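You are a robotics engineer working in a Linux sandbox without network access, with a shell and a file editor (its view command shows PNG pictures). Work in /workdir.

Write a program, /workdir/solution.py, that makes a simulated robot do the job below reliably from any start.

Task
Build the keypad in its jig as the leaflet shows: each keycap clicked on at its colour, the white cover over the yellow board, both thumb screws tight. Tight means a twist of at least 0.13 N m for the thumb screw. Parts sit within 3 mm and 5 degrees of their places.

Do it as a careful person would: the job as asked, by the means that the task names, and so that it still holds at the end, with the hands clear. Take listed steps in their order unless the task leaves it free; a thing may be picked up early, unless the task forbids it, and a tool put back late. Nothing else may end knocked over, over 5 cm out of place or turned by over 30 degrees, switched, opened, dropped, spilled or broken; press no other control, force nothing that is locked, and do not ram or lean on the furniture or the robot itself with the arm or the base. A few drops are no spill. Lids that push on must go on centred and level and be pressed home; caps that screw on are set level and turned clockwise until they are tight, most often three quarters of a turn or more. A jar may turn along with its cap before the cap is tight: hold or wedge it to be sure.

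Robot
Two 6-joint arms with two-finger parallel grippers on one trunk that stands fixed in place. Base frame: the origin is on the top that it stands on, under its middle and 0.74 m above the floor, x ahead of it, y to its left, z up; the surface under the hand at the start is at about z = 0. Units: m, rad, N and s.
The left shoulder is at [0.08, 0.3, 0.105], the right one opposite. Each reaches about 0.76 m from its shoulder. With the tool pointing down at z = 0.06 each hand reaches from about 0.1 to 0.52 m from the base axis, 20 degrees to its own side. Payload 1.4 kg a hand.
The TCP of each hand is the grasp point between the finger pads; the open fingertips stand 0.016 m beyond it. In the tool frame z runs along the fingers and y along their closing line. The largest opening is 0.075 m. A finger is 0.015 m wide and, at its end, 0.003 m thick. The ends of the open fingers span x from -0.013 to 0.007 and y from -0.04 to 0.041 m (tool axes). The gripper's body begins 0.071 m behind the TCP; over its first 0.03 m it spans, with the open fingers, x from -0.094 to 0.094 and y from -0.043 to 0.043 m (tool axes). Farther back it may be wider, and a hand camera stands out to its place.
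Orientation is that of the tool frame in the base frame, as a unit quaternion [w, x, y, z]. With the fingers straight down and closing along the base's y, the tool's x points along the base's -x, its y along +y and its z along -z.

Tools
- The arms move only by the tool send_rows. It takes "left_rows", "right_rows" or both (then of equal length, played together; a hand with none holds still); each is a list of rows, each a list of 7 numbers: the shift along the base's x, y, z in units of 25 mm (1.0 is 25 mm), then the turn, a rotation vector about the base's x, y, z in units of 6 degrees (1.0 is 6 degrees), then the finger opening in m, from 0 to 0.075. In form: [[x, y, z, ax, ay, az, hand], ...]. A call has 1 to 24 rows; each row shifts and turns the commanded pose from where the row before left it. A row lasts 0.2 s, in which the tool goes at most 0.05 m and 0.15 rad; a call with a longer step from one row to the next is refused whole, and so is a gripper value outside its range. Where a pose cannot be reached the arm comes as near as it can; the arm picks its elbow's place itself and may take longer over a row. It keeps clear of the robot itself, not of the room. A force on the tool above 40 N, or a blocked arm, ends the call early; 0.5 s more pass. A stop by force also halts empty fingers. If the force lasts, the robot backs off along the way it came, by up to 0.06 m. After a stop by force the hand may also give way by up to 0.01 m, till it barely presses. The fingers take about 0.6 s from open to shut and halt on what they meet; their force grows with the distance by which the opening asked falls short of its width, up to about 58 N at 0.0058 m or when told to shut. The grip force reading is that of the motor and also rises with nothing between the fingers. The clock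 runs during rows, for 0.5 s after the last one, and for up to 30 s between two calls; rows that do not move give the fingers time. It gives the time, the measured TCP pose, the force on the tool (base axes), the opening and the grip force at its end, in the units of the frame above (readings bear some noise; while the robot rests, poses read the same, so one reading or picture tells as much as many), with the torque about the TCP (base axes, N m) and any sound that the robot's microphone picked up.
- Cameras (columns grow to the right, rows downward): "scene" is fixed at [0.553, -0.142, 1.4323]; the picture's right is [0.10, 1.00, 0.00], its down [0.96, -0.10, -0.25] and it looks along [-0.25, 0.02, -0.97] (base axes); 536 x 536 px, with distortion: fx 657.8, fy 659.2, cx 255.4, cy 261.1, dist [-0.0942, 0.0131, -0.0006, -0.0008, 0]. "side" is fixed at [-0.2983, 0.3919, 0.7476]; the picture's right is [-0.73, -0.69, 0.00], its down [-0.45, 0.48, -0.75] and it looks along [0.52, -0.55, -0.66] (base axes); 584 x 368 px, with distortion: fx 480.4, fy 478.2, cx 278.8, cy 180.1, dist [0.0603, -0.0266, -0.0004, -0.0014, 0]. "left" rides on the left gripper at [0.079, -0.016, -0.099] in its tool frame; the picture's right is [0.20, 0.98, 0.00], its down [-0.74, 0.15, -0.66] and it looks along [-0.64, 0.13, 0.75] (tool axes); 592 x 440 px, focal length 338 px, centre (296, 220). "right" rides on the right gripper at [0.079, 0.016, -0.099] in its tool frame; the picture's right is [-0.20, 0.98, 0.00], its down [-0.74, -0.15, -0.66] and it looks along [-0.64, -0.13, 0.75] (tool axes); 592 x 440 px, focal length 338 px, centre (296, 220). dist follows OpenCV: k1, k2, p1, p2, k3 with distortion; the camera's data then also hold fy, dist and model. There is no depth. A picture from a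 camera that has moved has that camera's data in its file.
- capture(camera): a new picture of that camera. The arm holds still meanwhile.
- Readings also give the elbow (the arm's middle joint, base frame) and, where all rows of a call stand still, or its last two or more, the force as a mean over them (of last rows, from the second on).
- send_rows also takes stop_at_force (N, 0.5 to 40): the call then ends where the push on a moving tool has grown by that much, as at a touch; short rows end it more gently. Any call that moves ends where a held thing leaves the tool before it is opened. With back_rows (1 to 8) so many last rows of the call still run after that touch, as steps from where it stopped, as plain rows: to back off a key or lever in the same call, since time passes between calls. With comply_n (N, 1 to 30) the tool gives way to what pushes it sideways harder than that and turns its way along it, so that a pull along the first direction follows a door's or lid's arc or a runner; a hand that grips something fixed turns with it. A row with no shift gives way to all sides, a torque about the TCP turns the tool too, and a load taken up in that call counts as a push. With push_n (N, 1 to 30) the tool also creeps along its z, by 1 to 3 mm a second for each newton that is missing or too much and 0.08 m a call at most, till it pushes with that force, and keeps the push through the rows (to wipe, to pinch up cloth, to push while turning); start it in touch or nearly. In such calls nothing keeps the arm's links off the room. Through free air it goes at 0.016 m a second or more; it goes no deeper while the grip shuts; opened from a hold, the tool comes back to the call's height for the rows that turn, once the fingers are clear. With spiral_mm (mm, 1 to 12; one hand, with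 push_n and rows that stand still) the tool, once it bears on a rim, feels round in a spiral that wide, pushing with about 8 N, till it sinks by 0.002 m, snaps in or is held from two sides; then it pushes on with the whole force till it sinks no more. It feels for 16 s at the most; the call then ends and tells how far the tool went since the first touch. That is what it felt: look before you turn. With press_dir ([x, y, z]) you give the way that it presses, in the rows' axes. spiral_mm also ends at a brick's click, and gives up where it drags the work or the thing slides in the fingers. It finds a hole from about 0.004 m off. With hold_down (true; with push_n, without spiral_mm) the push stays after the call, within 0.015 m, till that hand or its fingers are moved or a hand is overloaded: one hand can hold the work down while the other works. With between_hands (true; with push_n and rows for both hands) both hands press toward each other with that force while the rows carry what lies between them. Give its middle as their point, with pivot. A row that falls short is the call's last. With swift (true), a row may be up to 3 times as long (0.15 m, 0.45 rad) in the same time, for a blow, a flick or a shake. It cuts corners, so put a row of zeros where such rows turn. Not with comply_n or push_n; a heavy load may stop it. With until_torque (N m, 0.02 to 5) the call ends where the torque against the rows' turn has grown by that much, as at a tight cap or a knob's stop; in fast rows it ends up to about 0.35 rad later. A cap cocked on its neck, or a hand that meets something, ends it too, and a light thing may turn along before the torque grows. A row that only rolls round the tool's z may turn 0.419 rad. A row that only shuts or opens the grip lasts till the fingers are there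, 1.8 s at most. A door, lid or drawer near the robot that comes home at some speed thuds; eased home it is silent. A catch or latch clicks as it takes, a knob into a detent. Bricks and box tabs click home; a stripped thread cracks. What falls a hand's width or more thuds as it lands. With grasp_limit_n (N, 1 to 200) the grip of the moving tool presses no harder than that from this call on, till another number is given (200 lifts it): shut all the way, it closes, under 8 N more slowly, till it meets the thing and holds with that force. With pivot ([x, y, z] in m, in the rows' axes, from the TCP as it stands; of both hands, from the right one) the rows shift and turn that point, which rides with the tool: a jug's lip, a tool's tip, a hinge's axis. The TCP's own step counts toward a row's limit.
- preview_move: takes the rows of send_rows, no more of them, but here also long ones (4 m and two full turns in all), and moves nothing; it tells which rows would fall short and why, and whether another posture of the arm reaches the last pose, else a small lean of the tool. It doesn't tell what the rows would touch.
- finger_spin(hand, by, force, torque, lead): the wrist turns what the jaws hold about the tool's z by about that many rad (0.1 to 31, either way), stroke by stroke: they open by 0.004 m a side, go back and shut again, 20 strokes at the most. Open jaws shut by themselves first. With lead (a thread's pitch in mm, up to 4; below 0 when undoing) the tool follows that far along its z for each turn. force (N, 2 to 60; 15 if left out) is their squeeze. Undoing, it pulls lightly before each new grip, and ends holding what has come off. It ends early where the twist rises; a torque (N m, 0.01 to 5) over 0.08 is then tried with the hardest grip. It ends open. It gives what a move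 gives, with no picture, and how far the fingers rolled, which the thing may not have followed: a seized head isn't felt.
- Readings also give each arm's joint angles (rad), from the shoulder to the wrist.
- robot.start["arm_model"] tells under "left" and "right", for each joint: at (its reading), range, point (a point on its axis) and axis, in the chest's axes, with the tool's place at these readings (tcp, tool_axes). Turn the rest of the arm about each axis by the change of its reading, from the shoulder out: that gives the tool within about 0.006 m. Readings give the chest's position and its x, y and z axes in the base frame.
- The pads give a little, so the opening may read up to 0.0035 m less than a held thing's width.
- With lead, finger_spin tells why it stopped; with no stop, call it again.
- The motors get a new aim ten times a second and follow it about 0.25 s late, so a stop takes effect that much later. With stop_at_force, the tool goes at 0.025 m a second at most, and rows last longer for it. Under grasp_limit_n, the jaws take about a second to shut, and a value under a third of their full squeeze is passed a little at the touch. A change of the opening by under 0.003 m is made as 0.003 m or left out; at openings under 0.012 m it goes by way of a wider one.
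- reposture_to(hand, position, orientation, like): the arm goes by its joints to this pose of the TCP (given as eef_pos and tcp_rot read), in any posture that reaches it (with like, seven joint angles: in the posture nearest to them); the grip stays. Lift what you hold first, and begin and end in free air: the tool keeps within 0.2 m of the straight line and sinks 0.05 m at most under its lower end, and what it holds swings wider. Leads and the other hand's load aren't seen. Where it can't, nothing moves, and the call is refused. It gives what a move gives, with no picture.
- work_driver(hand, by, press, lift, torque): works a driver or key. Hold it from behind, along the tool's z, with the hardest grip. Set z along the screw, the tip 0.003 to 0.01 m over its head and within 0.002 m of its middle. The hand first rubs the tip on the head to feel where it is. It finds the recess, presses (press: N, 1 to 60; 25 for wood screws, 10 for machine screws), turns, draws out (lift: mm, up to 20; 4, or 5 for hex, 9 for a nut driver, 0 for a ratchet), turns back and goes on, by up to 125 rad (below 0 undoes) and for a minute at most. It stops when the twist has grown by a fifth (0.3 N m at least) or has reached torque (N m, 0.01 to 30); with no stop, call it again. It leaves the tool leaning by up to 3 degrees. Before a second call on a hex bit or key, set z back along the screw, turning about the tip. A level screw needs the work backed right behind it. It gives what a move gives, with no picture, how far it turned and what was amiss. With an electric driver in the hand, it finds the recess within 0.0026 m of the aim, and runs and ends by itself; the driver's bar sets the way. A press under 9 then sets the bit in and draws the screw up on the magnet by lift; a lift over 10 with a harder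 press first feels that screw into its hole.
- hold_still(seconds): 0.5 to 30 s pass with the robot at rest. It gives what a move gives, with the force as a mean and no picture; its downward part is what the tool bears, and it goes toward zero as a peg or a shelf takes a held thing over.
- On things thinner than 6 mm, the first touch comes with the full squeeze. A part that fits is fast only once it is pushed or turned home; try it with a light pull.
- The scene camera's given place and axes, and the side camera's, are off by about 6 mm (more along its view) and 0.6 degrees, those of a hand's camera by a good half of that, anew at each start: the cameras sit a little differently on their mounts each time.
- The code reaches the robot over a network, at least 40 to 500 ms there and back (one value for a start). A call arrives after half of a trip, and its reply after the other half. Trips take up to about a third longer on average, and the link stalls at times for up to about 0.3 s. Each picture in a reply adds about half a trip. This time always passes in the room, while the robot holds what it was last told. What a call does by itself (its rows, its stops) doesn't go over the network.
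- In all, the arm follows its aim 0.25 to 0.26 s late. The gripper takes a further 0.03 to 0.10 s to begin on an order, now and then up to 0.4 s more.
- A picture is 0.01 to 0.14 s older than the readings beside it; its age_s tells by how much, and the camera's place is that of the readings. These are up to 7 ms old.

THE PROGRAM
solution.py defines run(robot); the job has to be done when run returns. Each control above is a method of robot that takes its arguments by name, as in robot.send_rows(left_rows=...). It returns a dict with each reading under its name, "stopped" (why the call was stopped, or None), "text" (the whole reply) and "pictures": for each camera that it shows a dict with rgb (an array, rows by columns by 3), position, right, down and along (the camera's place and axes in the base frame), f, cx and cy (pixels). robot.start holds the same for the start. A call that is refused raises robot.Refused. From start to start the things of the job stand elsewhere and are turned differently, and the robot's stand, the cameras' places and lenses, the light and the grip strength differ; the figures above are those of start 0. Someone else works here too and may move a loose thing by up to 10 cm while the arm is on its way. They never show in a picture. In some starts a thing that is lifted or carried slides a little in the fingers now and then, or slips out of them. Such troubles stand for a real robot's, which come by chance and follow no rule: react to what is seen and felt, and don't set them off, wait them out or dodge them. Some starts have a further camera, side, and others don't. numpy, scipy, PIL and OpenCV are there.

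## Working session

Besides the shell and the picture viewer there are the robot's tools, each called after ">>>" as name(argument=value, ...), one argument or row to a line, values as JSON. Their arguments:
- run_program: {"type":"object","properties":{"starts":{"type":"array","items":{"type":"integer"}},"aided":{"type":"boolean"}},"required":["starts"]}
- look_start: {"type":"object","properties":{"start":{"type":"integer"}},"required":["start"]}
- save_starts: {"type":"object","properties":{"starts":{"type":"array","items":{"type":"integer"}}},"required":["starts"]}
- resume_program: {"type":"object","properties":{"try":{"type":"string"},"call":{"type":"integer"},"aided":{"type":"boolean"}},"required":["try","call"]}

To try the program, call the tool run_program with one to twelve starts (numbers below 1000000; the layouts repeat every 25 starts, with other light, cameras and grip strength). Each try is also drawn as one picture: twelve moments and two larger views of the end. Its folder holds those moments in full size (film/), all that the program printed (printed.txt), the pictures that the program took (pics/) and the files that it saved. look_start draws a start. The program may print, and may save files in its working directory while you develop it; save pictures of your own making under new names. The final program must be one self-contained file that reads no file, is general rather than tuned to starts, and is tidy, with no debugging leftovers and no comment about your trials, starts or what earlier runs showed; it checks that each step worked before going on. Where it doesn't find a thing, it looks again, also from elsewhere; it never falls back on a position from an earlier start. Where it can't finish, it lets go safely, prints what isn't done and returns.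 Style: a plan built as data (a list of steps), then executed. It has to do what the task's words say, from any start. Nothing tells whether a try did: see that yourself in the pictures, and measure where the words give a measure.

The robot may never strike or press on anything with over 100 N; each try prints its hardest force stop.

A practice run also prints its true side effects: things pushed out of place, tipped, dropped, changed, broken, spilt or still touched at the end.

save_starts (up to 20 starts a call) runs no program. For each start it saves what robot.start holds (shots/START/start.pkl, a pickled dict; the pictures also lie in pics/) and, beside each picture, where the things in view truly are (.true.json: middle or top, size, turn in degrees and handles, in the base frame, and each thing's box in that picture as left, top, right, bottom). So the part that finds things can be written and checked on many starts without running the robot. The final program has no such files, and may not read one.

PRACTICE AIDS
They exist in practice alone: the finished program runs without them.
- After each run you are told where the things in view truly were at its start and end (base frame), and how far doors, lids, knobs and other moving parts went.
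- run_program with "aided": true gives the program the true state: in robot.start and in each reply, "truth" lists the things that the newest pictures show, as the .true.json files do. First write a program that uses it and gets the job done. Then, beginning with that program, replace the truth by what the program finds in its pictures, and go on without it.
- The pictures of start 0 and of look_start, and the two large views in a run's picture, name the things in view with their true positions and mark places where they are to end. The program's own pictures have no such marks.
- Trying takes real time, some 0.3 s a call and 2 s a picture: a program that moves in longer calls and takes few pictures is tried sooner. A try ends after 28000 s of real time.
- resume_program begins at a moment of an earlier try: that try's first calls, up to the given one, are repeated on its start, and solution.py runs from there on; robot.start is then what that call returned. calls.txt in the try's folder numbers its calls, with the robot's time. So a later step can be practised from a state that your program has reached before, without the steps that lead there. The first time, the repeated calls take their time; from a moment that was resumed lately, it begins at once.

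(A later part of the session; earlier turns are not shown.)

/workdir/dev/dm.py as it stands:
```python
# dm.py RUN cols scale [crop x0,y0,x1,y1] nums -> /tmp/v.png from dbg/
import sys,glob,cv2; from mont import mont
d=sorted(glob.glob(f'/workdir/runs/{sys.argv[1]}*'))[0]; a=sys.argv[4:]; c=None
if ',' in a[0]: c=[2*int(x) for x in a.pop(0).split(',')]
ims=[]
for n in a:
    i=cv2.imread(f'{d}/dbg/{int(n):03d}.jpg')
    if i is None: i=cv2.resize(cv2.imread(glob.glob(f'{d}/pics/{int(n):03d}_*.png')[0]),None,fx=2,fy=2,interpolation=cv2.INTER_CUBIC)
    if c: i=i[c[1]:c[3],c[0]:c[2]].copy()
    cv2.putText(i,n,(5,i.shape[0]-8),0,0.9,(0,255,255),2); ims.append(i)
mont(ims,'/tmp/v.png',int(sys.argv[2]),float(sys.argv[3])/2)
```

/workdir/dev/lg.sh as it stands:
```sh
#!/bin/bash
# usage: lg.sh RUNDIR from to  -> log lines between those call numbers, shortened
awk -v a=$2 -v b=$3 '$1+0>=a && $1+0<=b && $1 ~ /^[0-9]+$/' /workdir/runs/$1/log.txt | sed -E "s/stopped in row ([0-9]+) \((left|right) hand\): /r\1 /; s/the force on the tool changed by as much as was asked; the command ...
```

>>> run_program(
  starts=[101,109,113,121,105,117,104,110],
  aided=true,
)

```text
start 101: the program ran to its end; ended at 335 s after 280 calls; force stops 0; side effects: none; picture: runs/028_start101/film.png
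truly, at the start (base frame, m): grey keypad case middle [0.096, 0.142, 0.016], turned -154.0 degrees; yellow keypad board middle [0.237, 0.353, 0.019], turned -96.0 degrees; white keypad cover middle [0.366, 0.164, 0.011], turned 89.0 degrees; red keycap middle [0.237, -0.413, 0.008], turned -39.0 degrees; red keycap middle [0.35, -0.168, 0.008], turned -66.0 degrees; green keycap middle [0.22, -0.193, 0.008], turned -58.0 degrees; green keycap middle [0.317, -0.237, 0.008], turned -55.0 degrees; blue keycap middle [0.246, -0.458, 0.008], turned 159.0 degrees; blue keycap middle [0.307, -0.297, 0.008], turned -118.0 degrees; orange keycap middle [0.154, -0.21, 0.008], turned -78.0 degrees; orange keycap middle [0.221, -0.498, 0.008], turned 34.0 degrees; black keycap middle [0.135, -0.31, 0.008], turned -139.0 degrees; black keycap middle [0.355, -0.408, 0.008], turned 46.0 degrees; thumb screw middle [0.191, -0.095, 0.013], turned -2.0 degrees; thumb screw middle [0.44, -0.285, 0.017], turned -70.0 degrees; screw block middle [0.432, -0.265, 0.007], turned -70.0 degrees
truly, at the end (base frame, m): grey keypad case middle [0.095, 0.144, 0.016], turned -153.0 degrees; yellow keypad board middle [0.237, 0.353, 0.019], turned -96.0 degrees; white keypad cover middle [0.366, 0.164, 0.011], turned 89.0 degrees; red keycap middle [0.237, -0.413, 0.008], turned -39.0 degrees; red keycap middle [0.35, -0.168, 0.008], turned -66.0 degrees; green keycap middle [0.22, -0.193, 0.008], turned -58.0 degrees; green keycap middle [0.317, -0.237, 0.008], turned -55.0 degrees; blue keycap middle [0.246, -0.458, 0.008], turned 159.0 degrees; blue keycap middle [0.307, -0.297, 0.008], turned -118.0 degrees; orange keycap middle [0.154, -0.21, 0.008], turned -78.0 degrees; orange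 keycap middle [0.221, -0.498, 0.008], turned 34.0 degrees; black keycap middle [0.135, -0.31, 0.008], turned -139.0 degrees; black keycap middle [0.355, -0.408, 0.008], turned 46.0 degrees; thumb screw middle [0.191, -0.095, 0.013], turned -2.0 degrees; thumb screw middle [0.44, -0.285, 0.017], turned -70.0 degrees; board rest middle [0.237, 0.353, 0.007], turned -96.0 degrees
Trouble: the case is not where it was
Trouble: the fingers missed the case
Trouble: the fingers missed the case
Trouble: the fingers missed the case
Trouble: the fingers missed the case
Trouble: the case is not where it was
Trouble: the fingers missed the case
FAILED set the case into the jig
calls 280 cpu 46 MB 198

start 109: the program ran to its end; ended at 1280 s after 558 calls; force stops 0; side effects: none; picture: runs/028_start109/film.png
truly, at the start (base frame, m): grey keypad case middle [0.194, 0.182, 0.016], turned 107.0 degrees; yellow keypad board middle [0.207, 0.515, 0.019], turned -59.0 degrees; white keypad cover middle [0.526, 0.533, 0.011], turned -149.0 degrees; red keycap middle [0.156, -0.128, 0.008], turned -21.0 degrees; red keycap middle [0.251, 0.007, 0.008], turned -132.0 degrees; green keycap middle [0.164, -0.019, 0.008], turned 58.0 degrees; green keycap middle [0.192, -0.083, 0.008], turned -130.0 degrees; blue keycap middle [0.195, -0.219, 0.008], turned -109.0 degrees; blue keycap middle [0.287, -0.19, 0.008], turned 13.0 degrees; orange keycap middle [0.445, -0.076, 0.008], turned 43.0 degrees; orange keycap middle [0.224, -0.181, 0.008], turned -6.0 degrees; black keycap middle [0.34, -0.089, 0.008], turned 124.0 degrees; black keycap middle [0.407, -0.23, 0.008], turned 10.0 degrees; thumb screw middle [0.336, -0.031, 0.013], turned 175.0 degrees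; thumb screw middle [0.542, -0.09, 0.013], turned -131.0 degrees; leaflet middle [0.509, 0.188, 0.133], turned -87.0 degrees
truly, at the end (base frame, m): grey keypad case middle [0.335, 0.163, 0.024], turned -90.0 degrees; yellow keypad board middle [0.335, 0.169, 0.032], turned -90.0 degrees; white keypad cover middle [0.335, 0.17, 0.031], turned -90.0 degrees; red keycap middle [0.347, 0.243, 0.04], turned 70.0 degrees; red keycap middle [0.322, 0.243, 0.04], turned -87.0 degrees; green keycap middle [0.322, 0.211, 0.04], turned 88.0 degrees; green keycap middle [0.347, 0.211, 0.04], turned -40.0 degrees; blue keycap middle [0.347, 0.179, 0.04], turned -34.0 degrees; blue keycap middle [0.322, 0.179, 0.04], turned 45.0 degrees; orange keycap middle [0.322, 0.147, 0.04], turned 43.0 degrees; orange keycap middle [0.347, 0.147, 0.04], turned 70.0 degrees; black keycap middle [0.323, 0.115, 0.04], turned 125.0 degrees; black keycap middle [0.348, 0.115, 0.04], turned 99.0 degrees; thumb screw middle [0.334, 0.275, 0.046], turned 165.0 degrees; thumb screw middle [0.335, 0.063, 0.046], turned 95.0 degrees; board rest middle [0.207, 0.515, 0.007], turned -59.0 degrees
Trouble: the left arm has no clear way
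Trouble: the left arm has no clear way
calls 558 cpu 76 MB 203

start 113: the program ran to its end; ended at 99 s after 60 calls; force stops 0; side effects: pad board is still touched; picture: runs/028_start113/film.png
truly, at the start (base frame, m): grey keypad case middle [0.219, 0.215, 0.016], turned -78.0 degrees; yellow keypad board middle [0.182, 0.496, 0.019], turned -67.0 degrees; white keypad cover middle [0.468, 0.428, 0.011], turned -12.0 degrees; red keycap middle [0.115, -0.081, 0.008], turned -154.0 degrees; red keycap middle [0.357, -0.03, 0.008], turned -70.0 degrees; green keycap middle [0.251, -0.014, 0.008], turned 179.0 degrees; green keycap middle [0.19, -0.039, 0.008], turned -88.0 degrees; blue keycap middle [0.25, -0.209, 0.008], turned -177.0 degrees; blue keycap middle [0.335, -0.143, 0.008], turned -85.0 degrees; orange keycap middle [0.212, -0.003, 0.008], turned 60.0 degrees; orange keycap middle [0.239, -0.262, 0.008], turned -51.0 degrees; black keycap middle [0.291, -0.085, 0.008], turned -56.0 degrees; black keycap middle [0.438, -0.207, 0.008], turned -58.0 degrees; thumb screw middle [0.409, -0.061, 0.017], turned -75.0 degrees; thumb screw middle [0.421, -0.104, 0.017], turned -75.0 degrees; screw block middle [0.415, -0.082, 0.007], turned -75.0 degrees
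truly, at the end (base frame, m): grey keypad case middle [0.336, 0.164, 0.024], turned -90.0 degrees; yellow keypad board middle [0.173, 0.401, 0.141], turned -127.0 degrees; white keypad cover middle [0.468, 0.428, 0.011], turned -12.0 degrees; red keycap middle [0.115, -0.081, 0.008], turned -154.0 degrees; red keycap middle [0.357, -0.03, 0.008], turned -70.0 degrees; green keycap middle [0.251, -0.014, 0.008], turned 179.0 degrees; green keycap middle [0.19, -0.039, 0.008], turned -88.0 degrees; blue keycap middle [0.25, -0.209, 0.008], turned -177.0 degrees; blue keycap middle [0.335, -0.143, 0.008], turned -85.0 degrees; orange keycap middle [0.212, -0.003, 0.008], turned 60.0 degrees; orange keycap middle [0.239, -0.262, 0.008], turned -51.0 degrees; black keycap middle [0.291, -0.085, 0.008], turned -56.0 degrees; black keycap middle [0.438, -0.207, 0.008], turned -58.0 degrees; thumb screw middle [0.409, -0.061, 0.017], turned -75.0 degrees; thumb screw middle [0.421, -0.104, 0.017], turned -75.0 degrees; board rest middle [0.182, 0.496, 0.007], turned -67.0 degrees
Trouble: there is no way to bring the board to its place
Trouble: there is no way to bring the board to its place
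Trouble: there is no way to bring the board to its place
Trouble: there is no way to bring the board to its place
Trouble: there is no way to bring the board to its place
Trouble: there is no way to bring the board to its place
Trouble: there is no way to bring the board to its place
FAILED set the board onto its pins
calls 60 cpu 25 MB 180

start 121: the program ran to its end; ended at 760 s after 760 calls; force stops 0; side effects: none; picture: runs/028_start121/film.png
truly, at the start (base frame, m): grey keypad case middle [0.206, 0.117, 0.016], turned 102.0 degrees; yellow keypad board middle [0.234, 0.484, 0.019], turned -95.0 degrees; white keypad cover middle [0.45, 0.583, 0.011], turned -144.0 degrees; red keycap middle [0.277, -0.159, 0.008], turned 168.0 degrees; red keycap middle [0.361, -0.088, 0.008], turned -33.0 degrees; green keycap middle [0.323, -0.015, 0.008], turned -65.0 degrees; green keycap middle [0.229, -0.126, 0.008], turned 40.0 degrees; blue keycap middle [0.236, -0.198, 0.008], turned 162.0 degrees; blue keycap middle [0.218, -0.055, 0.008], turned -69.0 degrees; orange keycap middle [0.297, -0.12, 0.008], turned -65.0 degrees; orange keycap middle [0.165, -0.289, 0.008], turned -36.0 degrees; black keycap middle [0.275, -0.065, 0.008], turned 50.0 degrees; black keycap middle [0.345, -0.196, 0.008], turned -59.0 degrees; thumb screw middle [0.442, -0.098, 0.017], turned -78.0 degrees; thumb screw middle [0.451, -0.141, 0.017], turned -78.0 degrees; leaflet middle [0.5, 0.207, 0.133], turned -92.0 degrees
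truly, at the end (base frame, m): grey keypad case middle [0.334, 0.163, 0.024], turned -90.0 degrees; yellow keypad board middle [0.334, 0.169, 0.032], turned -90.0 degrees; white keypad cover middle [0.45, 0.583, 0.011], turned -144.0 degrees; red keycap middle [0.346, 0.243, 0.04], turned -118.0 degrees; red keycap middle [0.321, 0.243, 0.04], turned 57.0 degrees; green keycap middle [0.321, 0.211, 0.04], turned -64.0 degrees; green keycap middle [0.346, 0.211, 0.04], turned 70.0 degrees; blue keycap middle [-0.025, -0.058, 0.008], turned 145.0 degrees; blue keycap middle [0.321, 0.179, 0.04], turned -54.0 degrees; orange keycap middle [0.297, -0.12, 0.008], turned -65.0 degrees; orange keycap middle [0.165, -0.289, 0.008], turned -36.0 degrees; black keycap middle [0.275, -0.065, 0.008], turned 50.0 degrees; black keycap middle [0.345, -0.196, 0.008], turned -59.0 degrees; thumb screw middle [0.442, -0.098, 0.017], turned -78.0 degrees; thumb screw middle [0.451, -0.141, 0.017], turned -78.0 degrees; board rest middle [0.234, 0.483, 0.007], turned -95.0 degrees
Trouble: the blue keycap is not where it was
Trouble: no blue keycap is to be seen
Trouble: no blue keycap is to be seen
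Trouble: no blue keycap is to be seen
Trouble: no blue keycap is to be seen
Trouble: no blue keycap is to be seen
Trouble: no blue keycap is to be seen
FAILED click on a blue keycap
calls 760 cpu 78 MB 193

start 105: the program ran to its end; ended at 1408 s after 593 calls; force stops 0; side effects: none; picture: runs/028_start105/film.png
truly, at the start (base frame, m): grey keypad case middle [0.186, 0.192, 0.016], turned -106.0 degrees; yellow keypad board middle [0.179, 0.452, 0.019], turned -88.0 degrees; white keypad cover middle [0.491, 0.464, 0.011], turned 12.0 degrees; red keycap middle [0.274, -0.224, 0.008], turned -147.0 degrees; red keycap middle [0.222, 0.001, 0.008], turned -81.0 degrees; green keycap middle [0.393, 0.009, 0.008], turned 72.0 degrees; green keycap middle [0.262, -0.166, 0.008], turned -122.0 degrees; blue keycap middle [0.336, -0.272, 0.008], turned 50.0 degrees; blue keycap middle [0.122, -0.05, 0.008], turned 63.0 degrees; orange keycap middle [0.331, -0.075, 0.008], turned -157.0 degrees; orange keycap middle [0.079, -0.171, 0.008], turned 112.0 degrees; black keycap middle [0.269, -0.106, 0.008], turned -117.0 degrees; black keycap middle [0.32, -0.179, 0.008], turned -49.0 degrees; thumb screw middle [0.531, -0.089, 0.013], turned -169.0 degrees; thumb screw middle [0.385, -0.172, 0.017], turned -90.0 degrees; screw block middle [0.385, -0.15, 0.007], turned -90.0 degrees
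truly, at the end (base frame, m): grey keypad case middle [0.334, 0.113, 0.024], turned -90.0 degrees; yellow keypad board middle [0.334, 0.12, 0.032], turned -90.0 degrees; white keypad cover middle [0.335, 0.119, 0.031], turned -90.0 degrees; red keycap middle [0.347, 0.194, 0.04], turned -47.0 degrees; red keycap middle [0.322, 0.194, 0.04], turned -36.0 degrees; green keycap middle [0.322, 0.162, 0.04], turned 13.0 degrees; green keycap middle [0.347, 0.162, 0.04], turned -61.0 degrees; blue keycap middle [0.347, 0.13, 0.04], turned 80.0 degrees; blue keycap middle [0.322, 0.13, 0.04], turned 93.0 degrees; orange keycap middle [0.322, 0.098, 0.04], turned -37.0 degrees; orange keycap middle [0.347, 0.098, 0.04], turned -55.0 degrees; black keycap middle [0.322, 0.066, 0.04], turned -12.0 degrees; black keycap middle [0.347, 0.066, 0.04], turned -79.0 degrees; thumb screw middle [0.334, 0.225, 0.046], turned -170.0 degrees; thumb screw middle [0.334, 0.013, 0.046], turned -20.0 degrees; board rest middle [0.179, 0.452, 0.007], turned -88.0 degrees
Trouble: the case slipped out of the fingers
Trouble: the red keycap slipped out of the fingers
calls 593 cpu 59 MB 182

start 117: the program ran to its end; ended at 934 s after 595 calls; force stops 0; side effects: none; picture: runs/028_start117/film.png
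truly, at the start (base frame, m): grey keypad case middle [0.102, 0.15, 0.016], turned -17.0 degrees; yellow keypad board middle [0.209, 0.406, 0.019], turned -57.0 degrees; white keypad cover middle [0.425, 0.437, 0.011], turned 140.0 degrees; red keycap middle [0.127, -0.161, 0.008], turned -81.0 degrees; red keycap middle [0.126, -0.023, 0.008], turned 74.0 degrees; green keycap middle [0.083, -0.004, 0.008], turned -177.0 degrees; green keycap middle [0.291, -0.08, 0.008], turned 49.0 degrees; blue keycap middle [0.176, -0.202, 0.008], turned -127.0 degrees; orange keycap middle [0.209, -0.144, 0.008], turned 41.0 degrees; orange keycap middle [0.03, -0.158, 0.008], turned 166.0 degrees; black keycap middle [0.174, -0.122, 0.008], turned -169.0 degrees; black keycap middle [0.136, -0.118, 0.008], turned -162.0 degrees; thumb screw middle [0.194, -0.034, 0.013], turned -50.0 degrees; thumb screw middle [0.344, -0.201, 0.017], turned -92.0 degrees; screw block middle [0.345, -0.179, 0.007], turned -92.0 degrees; board rest middle [0.209, 0.406, 0.007], turned -57.0 degrees
truly, at the end (base frame, m): grey keypad case middle [0.284, 0.114, 0.024], turned -90.0 degrees; yellow keypad board middle [0.284, 0.12, 0.032], turned -90.0 degrees; white keypad cover middle [0.285, 0.12, 0.031], turned -90.0 degrees; red keycap middle [0.296, 0.194, 0.04], turned -111.0 degrees; red keycap middle [0.271, 0.194, 0.04], turned 134.0 degrees; green keycap middle [0.296, 0.162, 0.04], turned 6.0 degrees; green keycap middle [0.271, 0.162, 0.04], turned 124.0 degrees; blue keycap middle [0.296, 0.13, 0.04], turned -45.0 degrees; blue keycap middle [0.271, 0.13, 0.04], turned -172.0 degrees; orange keycap middle [0.271, 0.098, 0.04], turned 173.0 degrees; orange keycap middle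 [0.296, 0.098, 0.04], turned 137.0 degrees; black keycap middle [0.271, 0.066, 0.04], turned 133.0 degrees; black keycap middle [0.296, 0.066, 0.04], turned -146.0 degrees; thumb screw middle [0.169, -0.025, 0.009], turned -161.0 degrees; thumb screw middle [0.344, -0.201, 0.017], turned -92.0 degrees; board rest middle [0.209, 0.406, 0.007], turned -57.0 degrees
Trouble: the orange keycap is not where it was
Trouble: the thumb screw is not where it was
Trouble: the thumb screw is not where it was
Trouble: the thumb screw is not where it was
Trouble: the thumb screw is not where it was
Trouble: the thumb screw is not where it was
Trouble: the thumb screw is not where it was
Trouble: the thumb screw is not where it was
FAILED put in the first thumb screw
calls 595 cpu 64 MB 172

start 104: the program ran to its end; ended at 186 s after 120 calls; force stops 0; side effects: none; picture: runs/028_start104/film.png
truly, at the start (base frame, m): grey keypad case middle [0.214, 0.207, 0.016], turned -101.0 degrees; yellow keypad board middle [0.159, 0.456, 0.019], turned -65.0 degrees; white keypad cover middle [0.367, 0.508, 0.011], turned -89.0 degrees; red keycap middle [0.168, -0.096, 0.008], turned 141.0 degrees; red keycap middle [0.269, -0.044, 0.008], turned -113.0 degrees; green keycap middle [0.067, 0.041, 0.008], turned 136.0 degrees; green keycap middle [0.386, -0.077, 0.008], turned -67.0 degrees; blue keycap middle [0.266, -0.174, 0.008], turned 72.0 degrees; blue keycap middle [0.142, -0.144, 0.008], turned 105.0 degrees; orange keycap middle [0.253, -0.098, 0.008], turned -86.0 degrees; orange keycap middle [0.369, -0.183, 0.008], turned -105.0 degrees; black keycap middle [0.259, -0.132, 0.008], turned 70.0 degrees; black keycap middle [0.309, -0.234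, 0.008], turned -110.0 degrees; thumb screw middle [0.376, -0.13, 0.013], turned 151.0 degrees; thumb screw middle [0.433, -0.079, 0.017], turned -92.0 degrees; screw block middle [0.434, -0.057, 0.007], turned -92.0 degrees
truly, at the end (base frame, m): grey keypad case middle [0.335, 0.163, 0.024], turned -90.0 degrees; yellow keypad board middle [0.335, 0.171, 0.032], turned -90.0 degrees; white keypad cover middle [0.367, 0.508, 0.011], turned -89.0 degrees; red keycap middle [0.347, 0.245, 0.04], turned 156.0 degrees; red keycap middle [0.322, 0.244, 0.04], turned -54.0 degrees; green keycap middle [0.067, 0.041, 0.008], turned 136.0 degrees; green keycap middle [0.322, 0.212, 0.04], turned -171.0 degrees; blue keycap middle [0.266, -0.174, 0.008], turned 72.0 degrees; blue keycap middle [0.142, -0.144, 0.008], turned 105.0 degrees; orange keycap middle [0.253, -0.098, 0.008], turned -86.0 degrees; orange keycap middle [0.369, -0.183, 0.008], turned -105.0 degrees; black keycap middle [0.259, -0.132, 0.008], turned 70.0 degrees; black keycap middle [0.309, -0.234, 0.008], turned -110.0 degrees; thumb screw middle [0.376, -0.13, 0.013], turned 151.0 degrees; thumb screw middle [0.433, -0.079, 0.017], turned -92.0 degrees; board rest middle [0.159, 0.456, 0.007], turned -65.0 degrees
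Trouble: the left arm has no clear way
Trouble: the left arm has no clear way
Trouble: the left arm has no clear way
Trouble: the left arm has no clear way
Trouble: the left arm has no clear way
Trouble: the left arm has no clear way
Trouble: the left arm has no clear way
FAILED click on a green keycap
calls 120 cpu 41 MB 186

start 110: the program ran to its end; ended at 1112 s after 488 calls; force stops 0; side effects: none; picture: runs/028_start110/film.png
truly, at the start (base frame, m): grey keypad case middle [0.161, -0.107, 0.016], turned 109.0 degrees; yellow keypad board middle [0.262, 0.185, 0.019], turned -65.0 degrees; white keypad cover middle [0.467, 0.094, 0.011], turned 150.0 degrees; red keycap middle [0.135, -0.513, 0.008], turned -32.0 degrees; red keycap middle [0.268, -0.27, 0.008], turned -155.0 degrees; green keycap middle [0.251, -0.336, 0.008], turned -22.0 degrees; green keycap middle [0.256, -0.452, 0.008], turned 102.0 degrees; blue keycap middle [0.425, -0.58, 0.008], turned -116.0 degrees; blue keycap middle [0.205, -0.383, 0.008], turned 115.0 degrees; orange keycap middle [0.329, -0.398, 0.008], turned -15.0 degrees; orange keycap middle [0.28, -0.59, 0.008], turned 143.0 degrees; black keycap middle [0.156, -0.307, 0.008], turned -117.0 degrees; black keycap middle [0.373, -0.488, 0.008], turned 103.0 degrees; thumb screw middle [0.397, -0.308, 0.017], turned -99.0 degrees; thumb screw middle [0.39, -0.352, 0.017], turned -99.0 degrees; board rest middle [0.262, 0.185, 0.007], turned -65.0 degrees
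truly, at the end (base frame, m): grey keypad case middle [0.335, -0.137, 0.024], turned -90.0 degrees; yellow keypad board middle [0.335, -0.13, 0.032], turned -90.0 degrees; white keypad cover middle [0.335, -0.13, 0.031], turned -90.0 degrees; red keycap middle [0.347, -0.056, 0.04], turned 42.0 degrees; red keycap middle [0.322, -0.056, 0.04], turned -109.0 degrees; green keycap middle [0.322, -0.088, 0.04], turned 83.0 degrees; green keycap middle [0.347, -0.088, 0.04], turned 162.0 degrees; blue keycap middle [0.348, -0.12, 0.04], turned -146.0 degrees; blue keycap middle [0.323, -0.12, 0.04], turned -79.0 degrees; orange keycap middle [0.323, -0.152, 0.04], turned 91.0 degrees; orange keycap middle [0.348, -0.152, 0.04], turned -142.0 degrees; black keycap middle [0.323, -0.184, 0.04], turned -147.0 degrees; black keycap middle [0.348, -0.184, 0.04], turned 103.0 degrees; thumb screw middle [0.334, -0.024, 0.046], turned -58.0 degrees; thumb screw middle [0.335, -0.236, 0.046], turned -109.0 degrees; screw block middle [0.395, -0.33, 0.007], turned -98.0 degrees
Trouble: the right arm has no clear way
calls 488 cpu 51 MB 184
```

```bash
cd /workdir; dev/lg.sh 028_start101 20 130 190 | head -50; echo; dev/lg.sh 028_start113 44 70 220
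```

```text
 23 CK cpu 5 clock 30.2
 23 STEP find the parts
 23 gland 0.076
 23 gland 0.017
 23 STOCK missing ['black keycap'] 
 64 STOCK missing [] 
 64 CK cpu 18 clock 86.7
 64 STEP set the case into the jig
 64 pick case [105.9 143.6 0.1 yaw -153.9 tilt 0.0] left cost 0.1 lean 0
 68 look case 0.49 [105.9 143.6 0.1 yaw -153.9 tilt 0.0] TRUE [101.8 144.8 0.5 yaw -154.0 tilt 0.0] 0
 68 forget case
 68 TROUBLE the case is not where it was
 110 gland 0.016
 110 gland 0.125
 110 STOCK missing ['black keycap'] 

 47 look board 0.83 [173.0 495.4 13.0 yaw -67.5 tilt 0.0] TRUE [182.0 496.0 13.0 yaw -67.0 tilt 0.0] 0
 48 lowered [-0.5 0.4 -1.7][-0. 0.1 -0.2] [-0.3 0.1 1.1]
 51 look board* 0.86 [172.7 497.2 52.5 yaw -67.3 tilt 0.4] TRUE [183.0 497.0 52.0 yaw -67.0 tilt 0.0] 0
 51 grip [ 0.4 1.5 -1.8][ 0.3 -0.2 -0.3] 0.0449
 51 TROUBLE there is no way to bring the board to its place
 52 TROUBLE there is no way to bring the board to its place
 53 TROUBLE there is no way to bring the board to its place
 54 TROUBLE there is no way to bring the board to its place
 55 TROUBLE there is no way to bring the board to its place
 56 TROUBLE there is no way to bring the board to its place
 57 TROUBLE there is no way to bring the board to its place
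 58 GIVE UP
```

```bash
cd /workdir; dev/lg.sh 028_start104 108 125 330; echo; grep -n -B8 -m1 'thumb screw is not' runs/028_start117/log.txt | cut -c1-200; grep -A3 STOCK runs/028_start117/log.txt | grep -i 'thumb\|STOCK' | tail -5 | cut -c1-150; grep  'thumb\|TROUBLE' runs/028_start117/log.txt | tail -12 | cut -c1-180
```

```text
 108 contact [ 0.6 -0.1 -2.8][ 0.2 -0.7 -0. ] [ 0.6 -1.7 1.7]
 108 SEATED green keycap 0.0048
 110 CK cpu 2 clock 164.9
 110 STEP click on a green keycap
 110 pick green keycap [59.1 40.9 -0.0 yaw 0.0 tilt 0.0] left cost 3.0 lean 28
 111 preview left hand would fall short: row 20, 21, 22, 23, 24 (row 20: the arm would meet the robot's body; short by 0.006 m and 0.0 rad; another posture of the arm reaches the last pose)
 111 TROUBLE the left arm has no clear way
 112 pick green keycap [59.1 40.9 -0.0 yaw 0.0 tilt 0.0] left cost 5.2 lean -36
 113 preview left hand would fall short: row 16, 17, 18, 19, 20, 21, 22, 23, 24 (row 16: the arm would meet the robot's body; short by 0.005 m and 0.0 rad; no clear posture reaches the last pose from here)
 113 TROUBLE the left arm has no clear way
 113 pick green keycap [59.1 40.9 -0.0 yaw 0.0 tilt 0.0] left cost 3.7 lean 28
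 114 preview left hand would fall short: row 15, 16, 17, 18, 19, 20, 21, 22, 23, 24 (row 15: the arm would meet the robot's body; short by 0.004 m and 0.0 rad; another posture of the arm reaches the last pose)
 114 TROUBLE the left arm has no clear way
 114 pick green keycap [59.1 40.9 -0.0 yaw 0.0 tilt 0.0] left cost 3.9 lean 28
 115 preview left hand would fall short: row 16, 17, 18, 19, 20, 21, 22, 23, 24 (row 16: the arm would meet the robot's body; short by 0.003 m and 0.0 rad; no clear posture reaches the last pose from here)
 115 TROUBLE the left arm has no clear way
 115 pick green keycap [59.1 40.9 -0.0 yaw 0.0 tilt 0.0] left cost 6.0 lean -36
 116 preview left hand would fall short: row 16, 17, 18, 19, 20, 21, 22, 23, 24 (row 16: the arm would meet the robot's body; short by 0.004 m and 0.0 rad; no clear posture reaches the last pose from here)
 116 TROUBLE the left arm has no clear way
 116 pick green keycap [59.1 40.9 -0.0 yaw 0.0 tilt 0.0] left cost 6.0 lean -36
 117 preview left hand would fall short: row 16, 17, 18, 19, 20, 21, 22, 23, 24 (row 16: the arm would meet the robot's body; short by 0.004 m and 0.0 rad; no clear posture reaches the last pose from here)
 117 TROUBLE the left arm has no clear way
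 117 pick green keycap [59.1 40.9 -0.0 yaw 0.0 tilt 0.0] left cost 4.5 lean 36
 118 preview left hand would fall short: row 16, 17, 18, 19, 20, 21, 22, 23, 24 (row 16: the arm would meet the robot's body; short by 0.003 m and 0.0 rad; another posture of the arm reaches the last pose)
 118 TROUBLE the left arm has no clear way
 118 GIVE UP

239- 332    look cover* 0.99 jig 0.99 off [-0.2  0.3  0.6][ 0.   0.1 -0.1] TRUE [ 1.  -0.5 -1. ] tilt 0,0
240- 332    SEATED cover 0.0066
241- 335    look jig 0.89 cover 1.00 off [-0.2  0.6  0.8][ 0.  -0.1 -0. ] TRUE [ 1.  -0.5 -1. ] tilt 0,0
242- 335 CK cpu 3 clock 605.9
243- 335 STEP put in the first thumb screw
244- 335  pick thumb screw [154.2 -25.3 -0.1 yaw -0.0 tilt 0.0] left cost 0.0 lean -0
245- 340    look jig 0.80 cover 0.88 case 0.90 thumb 0.21 [154.2 -25.1 -0.1 yaw -0.0 tilt 0.0] TRUE [169.0 -25.0 -4.0 yaw -161.0 tilt 0.0] 90
246- 340    forget thumb screw
247: 340 TROUBLE the thumb screw is not where it was
 421 STOCK missing [] 
 463 STOCK missing [] 
 505 STOCK missing [] 
 547 STOCK missing [] 
 589 STOCK missing [] 
      thumb screw [339.0 -199.4 3.9 yaw 89.0 tilt 0.0] 
      thumb screw [154.6 -26.1 -0.0 yaw -0.0 tilt 0.0]
 547  pick thumb screw [154.6 -26.1 -0.0 yaw -0.0 tilt 0.0] left cost 0.0 lean 0
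 550    look jig 0.80 cover 0.90 case 0.91 thumb 0.27 [154.6 -26.1 -0.0 yaw -0.0 tilt 0.0] TRUE [169.0 -25.0 -4.0 yaw -161.0 tilt 0.0] 90
 550    forget thumb screw
 550 TROUBLE the thumb screw is not where it was
      thumb screw [339.1 -199.3 3.9 yaw 89.0 tilt 0.0] 
      thumb screw [154.7 -26.9 -0.0 yaw -0.0 tilt 0.0]
 589  pick thumb screw [154.7 -26.9 -0.0 yaw -0.0 tilt 0.0] left cost 0.0 lean 0
 592    look jig 0.80 cover 0.96 case 0.94 thumb 0.21 [154.7 -26.9 -0.0 yaw -0.0 tilt 0.0] TRUE [169.0 -25.0 -4.0 yaw -161.0 tilt 0.0] 90
 592    forget thumb screw
 592 TROUBLE the thumb screw is not where it was
```

```bash
cd /workdir; grep -v '^      ' runs/028_start101/log.txt | awk '$1>=110 && $1<=215' | cut -c1-170 | head -44; grep -n 'thumb' runs/028_start117/log.txt | head -12 | cut -c1-200; grep -n -B3 -A12 'orange keycap is not' runs/028_start117/log.txt | cut -c1-170 | head -24
```

```text
 110    gland 0.016
 110    gland 0.125
 110 STOCK missing ['black keycap'] 
 151 STOCK missing [] 
 151  pick case [104.2 147.2 0.0 yaw -153.7 tilt 0.0] left cost 0.1 lean -0
 155    look case 0.71 [104.0 147.4 0.0 yaw -153.9 tilt 0.0] TRUE [101.8 144.8 0.5 yaw -154.0 tilt 0.0] 0
 156    call send_rows {'left hand out of reach, approached as far as the arm can': "row 9 (row 9: the arm would meet the robot's body; short by 0.005 m and 0.0 rad)"}
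 156    lowered [-0.2  1.1  8.3][ 0.5  0.1 -0.1] [-0.1  0.4  0.7]
 159 TROUBLE the fingers missed the case
 160    route 5
 160  pick case [104.0 147.4 0.0 yaw -153.9 tilt 0.0] left cost 0.1 lean -0
 163    look case 0.67 [104.6 147.5 0.0 yaw -153.6 tilt 0.0] TRUE [101.8 144.8 0.5 yaw -154.0 tilt 0.0] 0
 164    lowered [-0.4  2.1 12.1][ 0.7  0.  -0. ] [-0.3 -0.7  0.2]
 167 TROUBLE the fingers missed the case
 168    route 5
 168  pick case [104.6 147.5 0.0 yaw -153.6 tilt 0.0] left cost 0.1 lean -0
 171    look case 0.51 [104.6 146.5 0.0 yaw -154.9 tilt 0.0] TRUE [101.8 146.0 0.5 yaw -153.0 tilt 0.0] 0
 172    lowered [-0.3  2.4 10.6][ 0.8 -0.  -0.4] [-0.4  0.7  0.1]
 175 TROUBLE the fingers missed the case
 176    route 5
 176  pick case [104.6 146.5 0.0 yaw -154.9 tilt 0.0] left cost 0.1 lean -0
 179    look case 0.51 [105.4 145.7 0.0 yaw -155.1 tilt 0.0] TRUE [101.8 145.0 0.5 yaw -153.0 tilt 0.0] 0
 180    lowered [ 0.   3.9 11.7][1.  0.  0.6] [-0.1  0.8  1. ]
 183 TROUBLE the fingers missed the case
 184    route 5
 184  pick case [105.4 145.7 0.0 yaw -155.1 tilt 0.0] left cost 0.1 lean -0
 187    look case 0.48 [105.4 145.7 0.0 yaw -155.1 tilt 0.0] TRUE [100.8 147.0 0.5 yaw -153.0 tilt 0.0] 0
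 187    forget case
 187 TROUBLE the case is not where it was
17:      thumb screw [187.9 -33.0 -0.0 yaw -0.0 tilt 0.0] 
24:      thumb screw [338.1 -202.1 4.0 yaw 89.0 tilt 0.0] 
66:  67    look jig 0.74 case 0.82 thumb 1.00 black 1.00 black 1.00 red k 1.00 green 0.99 [119.1 -21.8 -0.0 yaw -0.0 tilt 0.0] TRUE [126.0 -23.0 0.0 yaw 74.0 tilt 0.0] 0
68:  71    look red k* 1.00 jig 0.80 case 0.74 thumb 0.98 black 1.00 green 1.00 [120.1 -21.6 41.3 yaw -0.2 tilt 0.1] TRUE [127.0 -23.0 41.0 yaw 74.0 tilt 0.0] 0
92:  99    look jig 0.52 screw 0.85 thumb 0.98 thumb 0.86 green 1.00 [284.9 -77.7 0.0 yaw 0.0 tilt 0.0] TRUE [291.0 -80.0 0.0 yaw 49.0 tilt 0.0] 0
94: 104    look green* 1.00 jig 0.48 screw 0.82 thumb 0.96 orang 1.00 [285.1 -78.7 44.5 yaw -0.0 tilt 0.3] TRUE [291.0 -81.0 45.0 yaw 49.0 tilt 0.0] 0
139: 168    look screw 0.90 thumb 0.95 blue  0.96 [303.8 -266.1 -0.0 yaw 0.0 tilt 0.0] TRUE [308.0 -266.0 0.0 yaw 149.0 tilt 0.0] 0
141: 173    look blue * 1.00 screw 0.87 thumb 0.96 [304.5 -265.5 40.1 yaw 0.2 tilt 0.4] TRUE [308.0 -266.0 41.0 yaw 149.0 tilt 0.0] 0
154: 189    look screw 1.00 thumb 0.00 black 1.00 black 1.00 orang 0.00 [203.5 -142.7 0.0 yaw 0.0 tilt 0.0] TRUE [282.0 -138.0 0.0 yaw 37.0 tilt 0.0] 0
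165:      thumb screw [339.2 -200.1 3.9 yaw 89.0 tilt 0.0] 
168:      thumb screw [154.4 -27.5 -0.0 yaw -0.0 tilt 0.0]
170: 233    look jig 0.79 screw 0.86 thumb 0.95 orang 1.00 [277.2 -136.6 -0.0 yaw 0.0 tilt 0.0] TRUE [282.0 -138.0 0.0 yaw 37.0 tilt 0.0] 0
153- 186  pick orange keycap [203.4 -142.7 0.0 yaw 0.0 tilt 0.0] right cost 0.0 lean -0
154- 189    look screw 1.00 thumb 0.00 black 1.00 black 1.00 orang 0.00 [203.5 -142.7 0.0 yaw 0.0 tilt 0.0] TRUE [282.0 -138.0 0.0 yaw 37.0 tilt 0.0] 0
155- 189    forget orange keycap
156: 189 TROUBLE the orange keycap is not where it was
157- 230 STOCK missing [] 
158-      jig [277.4 122.6 -0.2 yaw -89.5 tilt 0.0] 
159-      leaflet [516.0 48.0 0.0 yaw -96.0 tilt 0.0] 
160-      screw block [340.3 -177.4 0.0 yaw 88.8 tilt 0.0] 
161-      cover [415.1 441.1 0.0 yaw 140.0 tilt 0.0] 
162-      orange keycap [23.9 -157.6 0.0 yaw 0.0 tilt 0.0] 
163-      black keycap [168.3 -120.9 0.0 yaw -0.0 tilt 0.0] 
164-      black keycap [130.1 -116.8 -0.0 yaw -0.0 tilt 0.0] 
165-      thumb screw [339.2 -200.1 3.9 yaw 89.0 tilt 0.0] 
166-      board rest [199.2 407.6 0.0 yaw -56.2 tilt 0.0] 
167-      orange keycap [277.5 -136.3 -0.0 yaw -0.0 tilt 0.0] 
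168-      thumb screw [154.4 -27.5 -0.0 yaw -0.0 tilt 0.0]
```

```bash
cd /workdir/dev; python3 dm.py 028_start101 2 0.75 68 $(ls ../runs/028_start101/dbg | sed 's/.jpg//' | awk '$1+0>110' | head -3 | sed 's/^0*//' | tr '\n' ' ')
```

```text
(no output)
```

View /tmp/v.png

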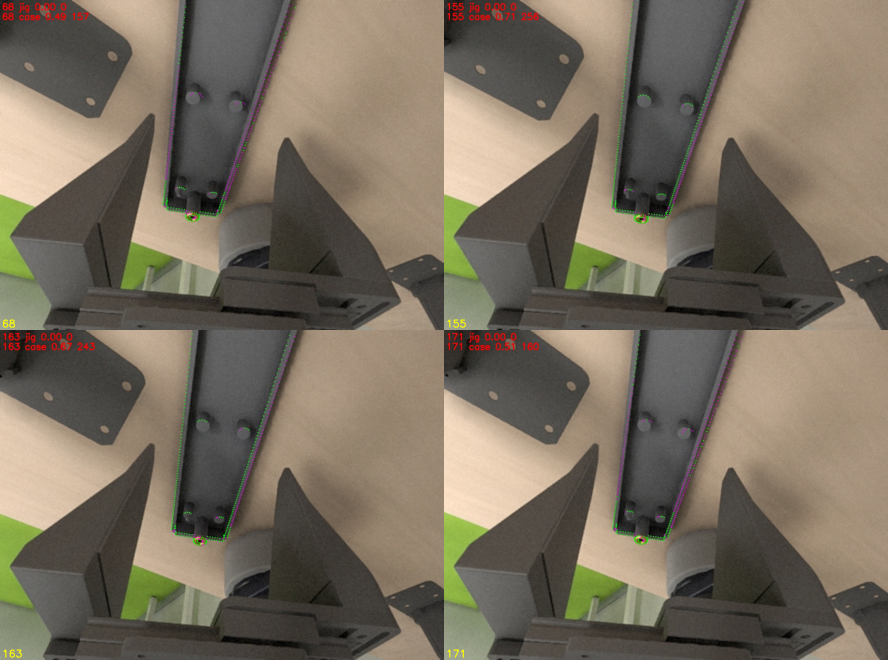

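```bash
cd /workdir; wc -l src/*.py dev/*.py | tail -50; ls runs | tail -20; df -h /workdir | tail -1
```

```text
    12 src/00_head.py
    83 src/10_geometry.py
    90 src/20_shapes.py
   180 src/30_vision.py
    55 src/40_kinematics.py
   126 src/50_parts.py
   207 src/60_arm.py
   127 src/70_world.py
   215 src/72_search.py
   228 src/74_planner.py
   421 src/80_job.py
    10 src/90_run.py
    35 dev/ba.py
    19 dev/base.py
    19 dev/ck.py
    67 dev/debug.py
    11 dev/dm.py
     6 dev/ed.py
    47 dev/ex.py
    28 dev/expl_head.py
    28 dev/kin0.py
    23 dev/maps.py
    50 dev/models.py
    16 dev/mont.py
    11 dev/ortho.py
    21 dev/run1.py
    22 dev/screwset.py
    15 dev/survey_body.py
    21 dev/sv.py
    35 dev/t25.py
    16 dev/tab.py
    43 dev/tp.py
    77 dev/trace.py
  2364 total
023_start3
024_start12
024_start3
024_start8
025_start13
025_start2
025_start3
025_start5
025_start8
026_start13
027_start13
027_start8
028_start101
028_start104
028_start105
028_start109
028_start110
028_start113
028_start117
028_start121
/dev/vda        252G  3.5G   78G   5% /
```

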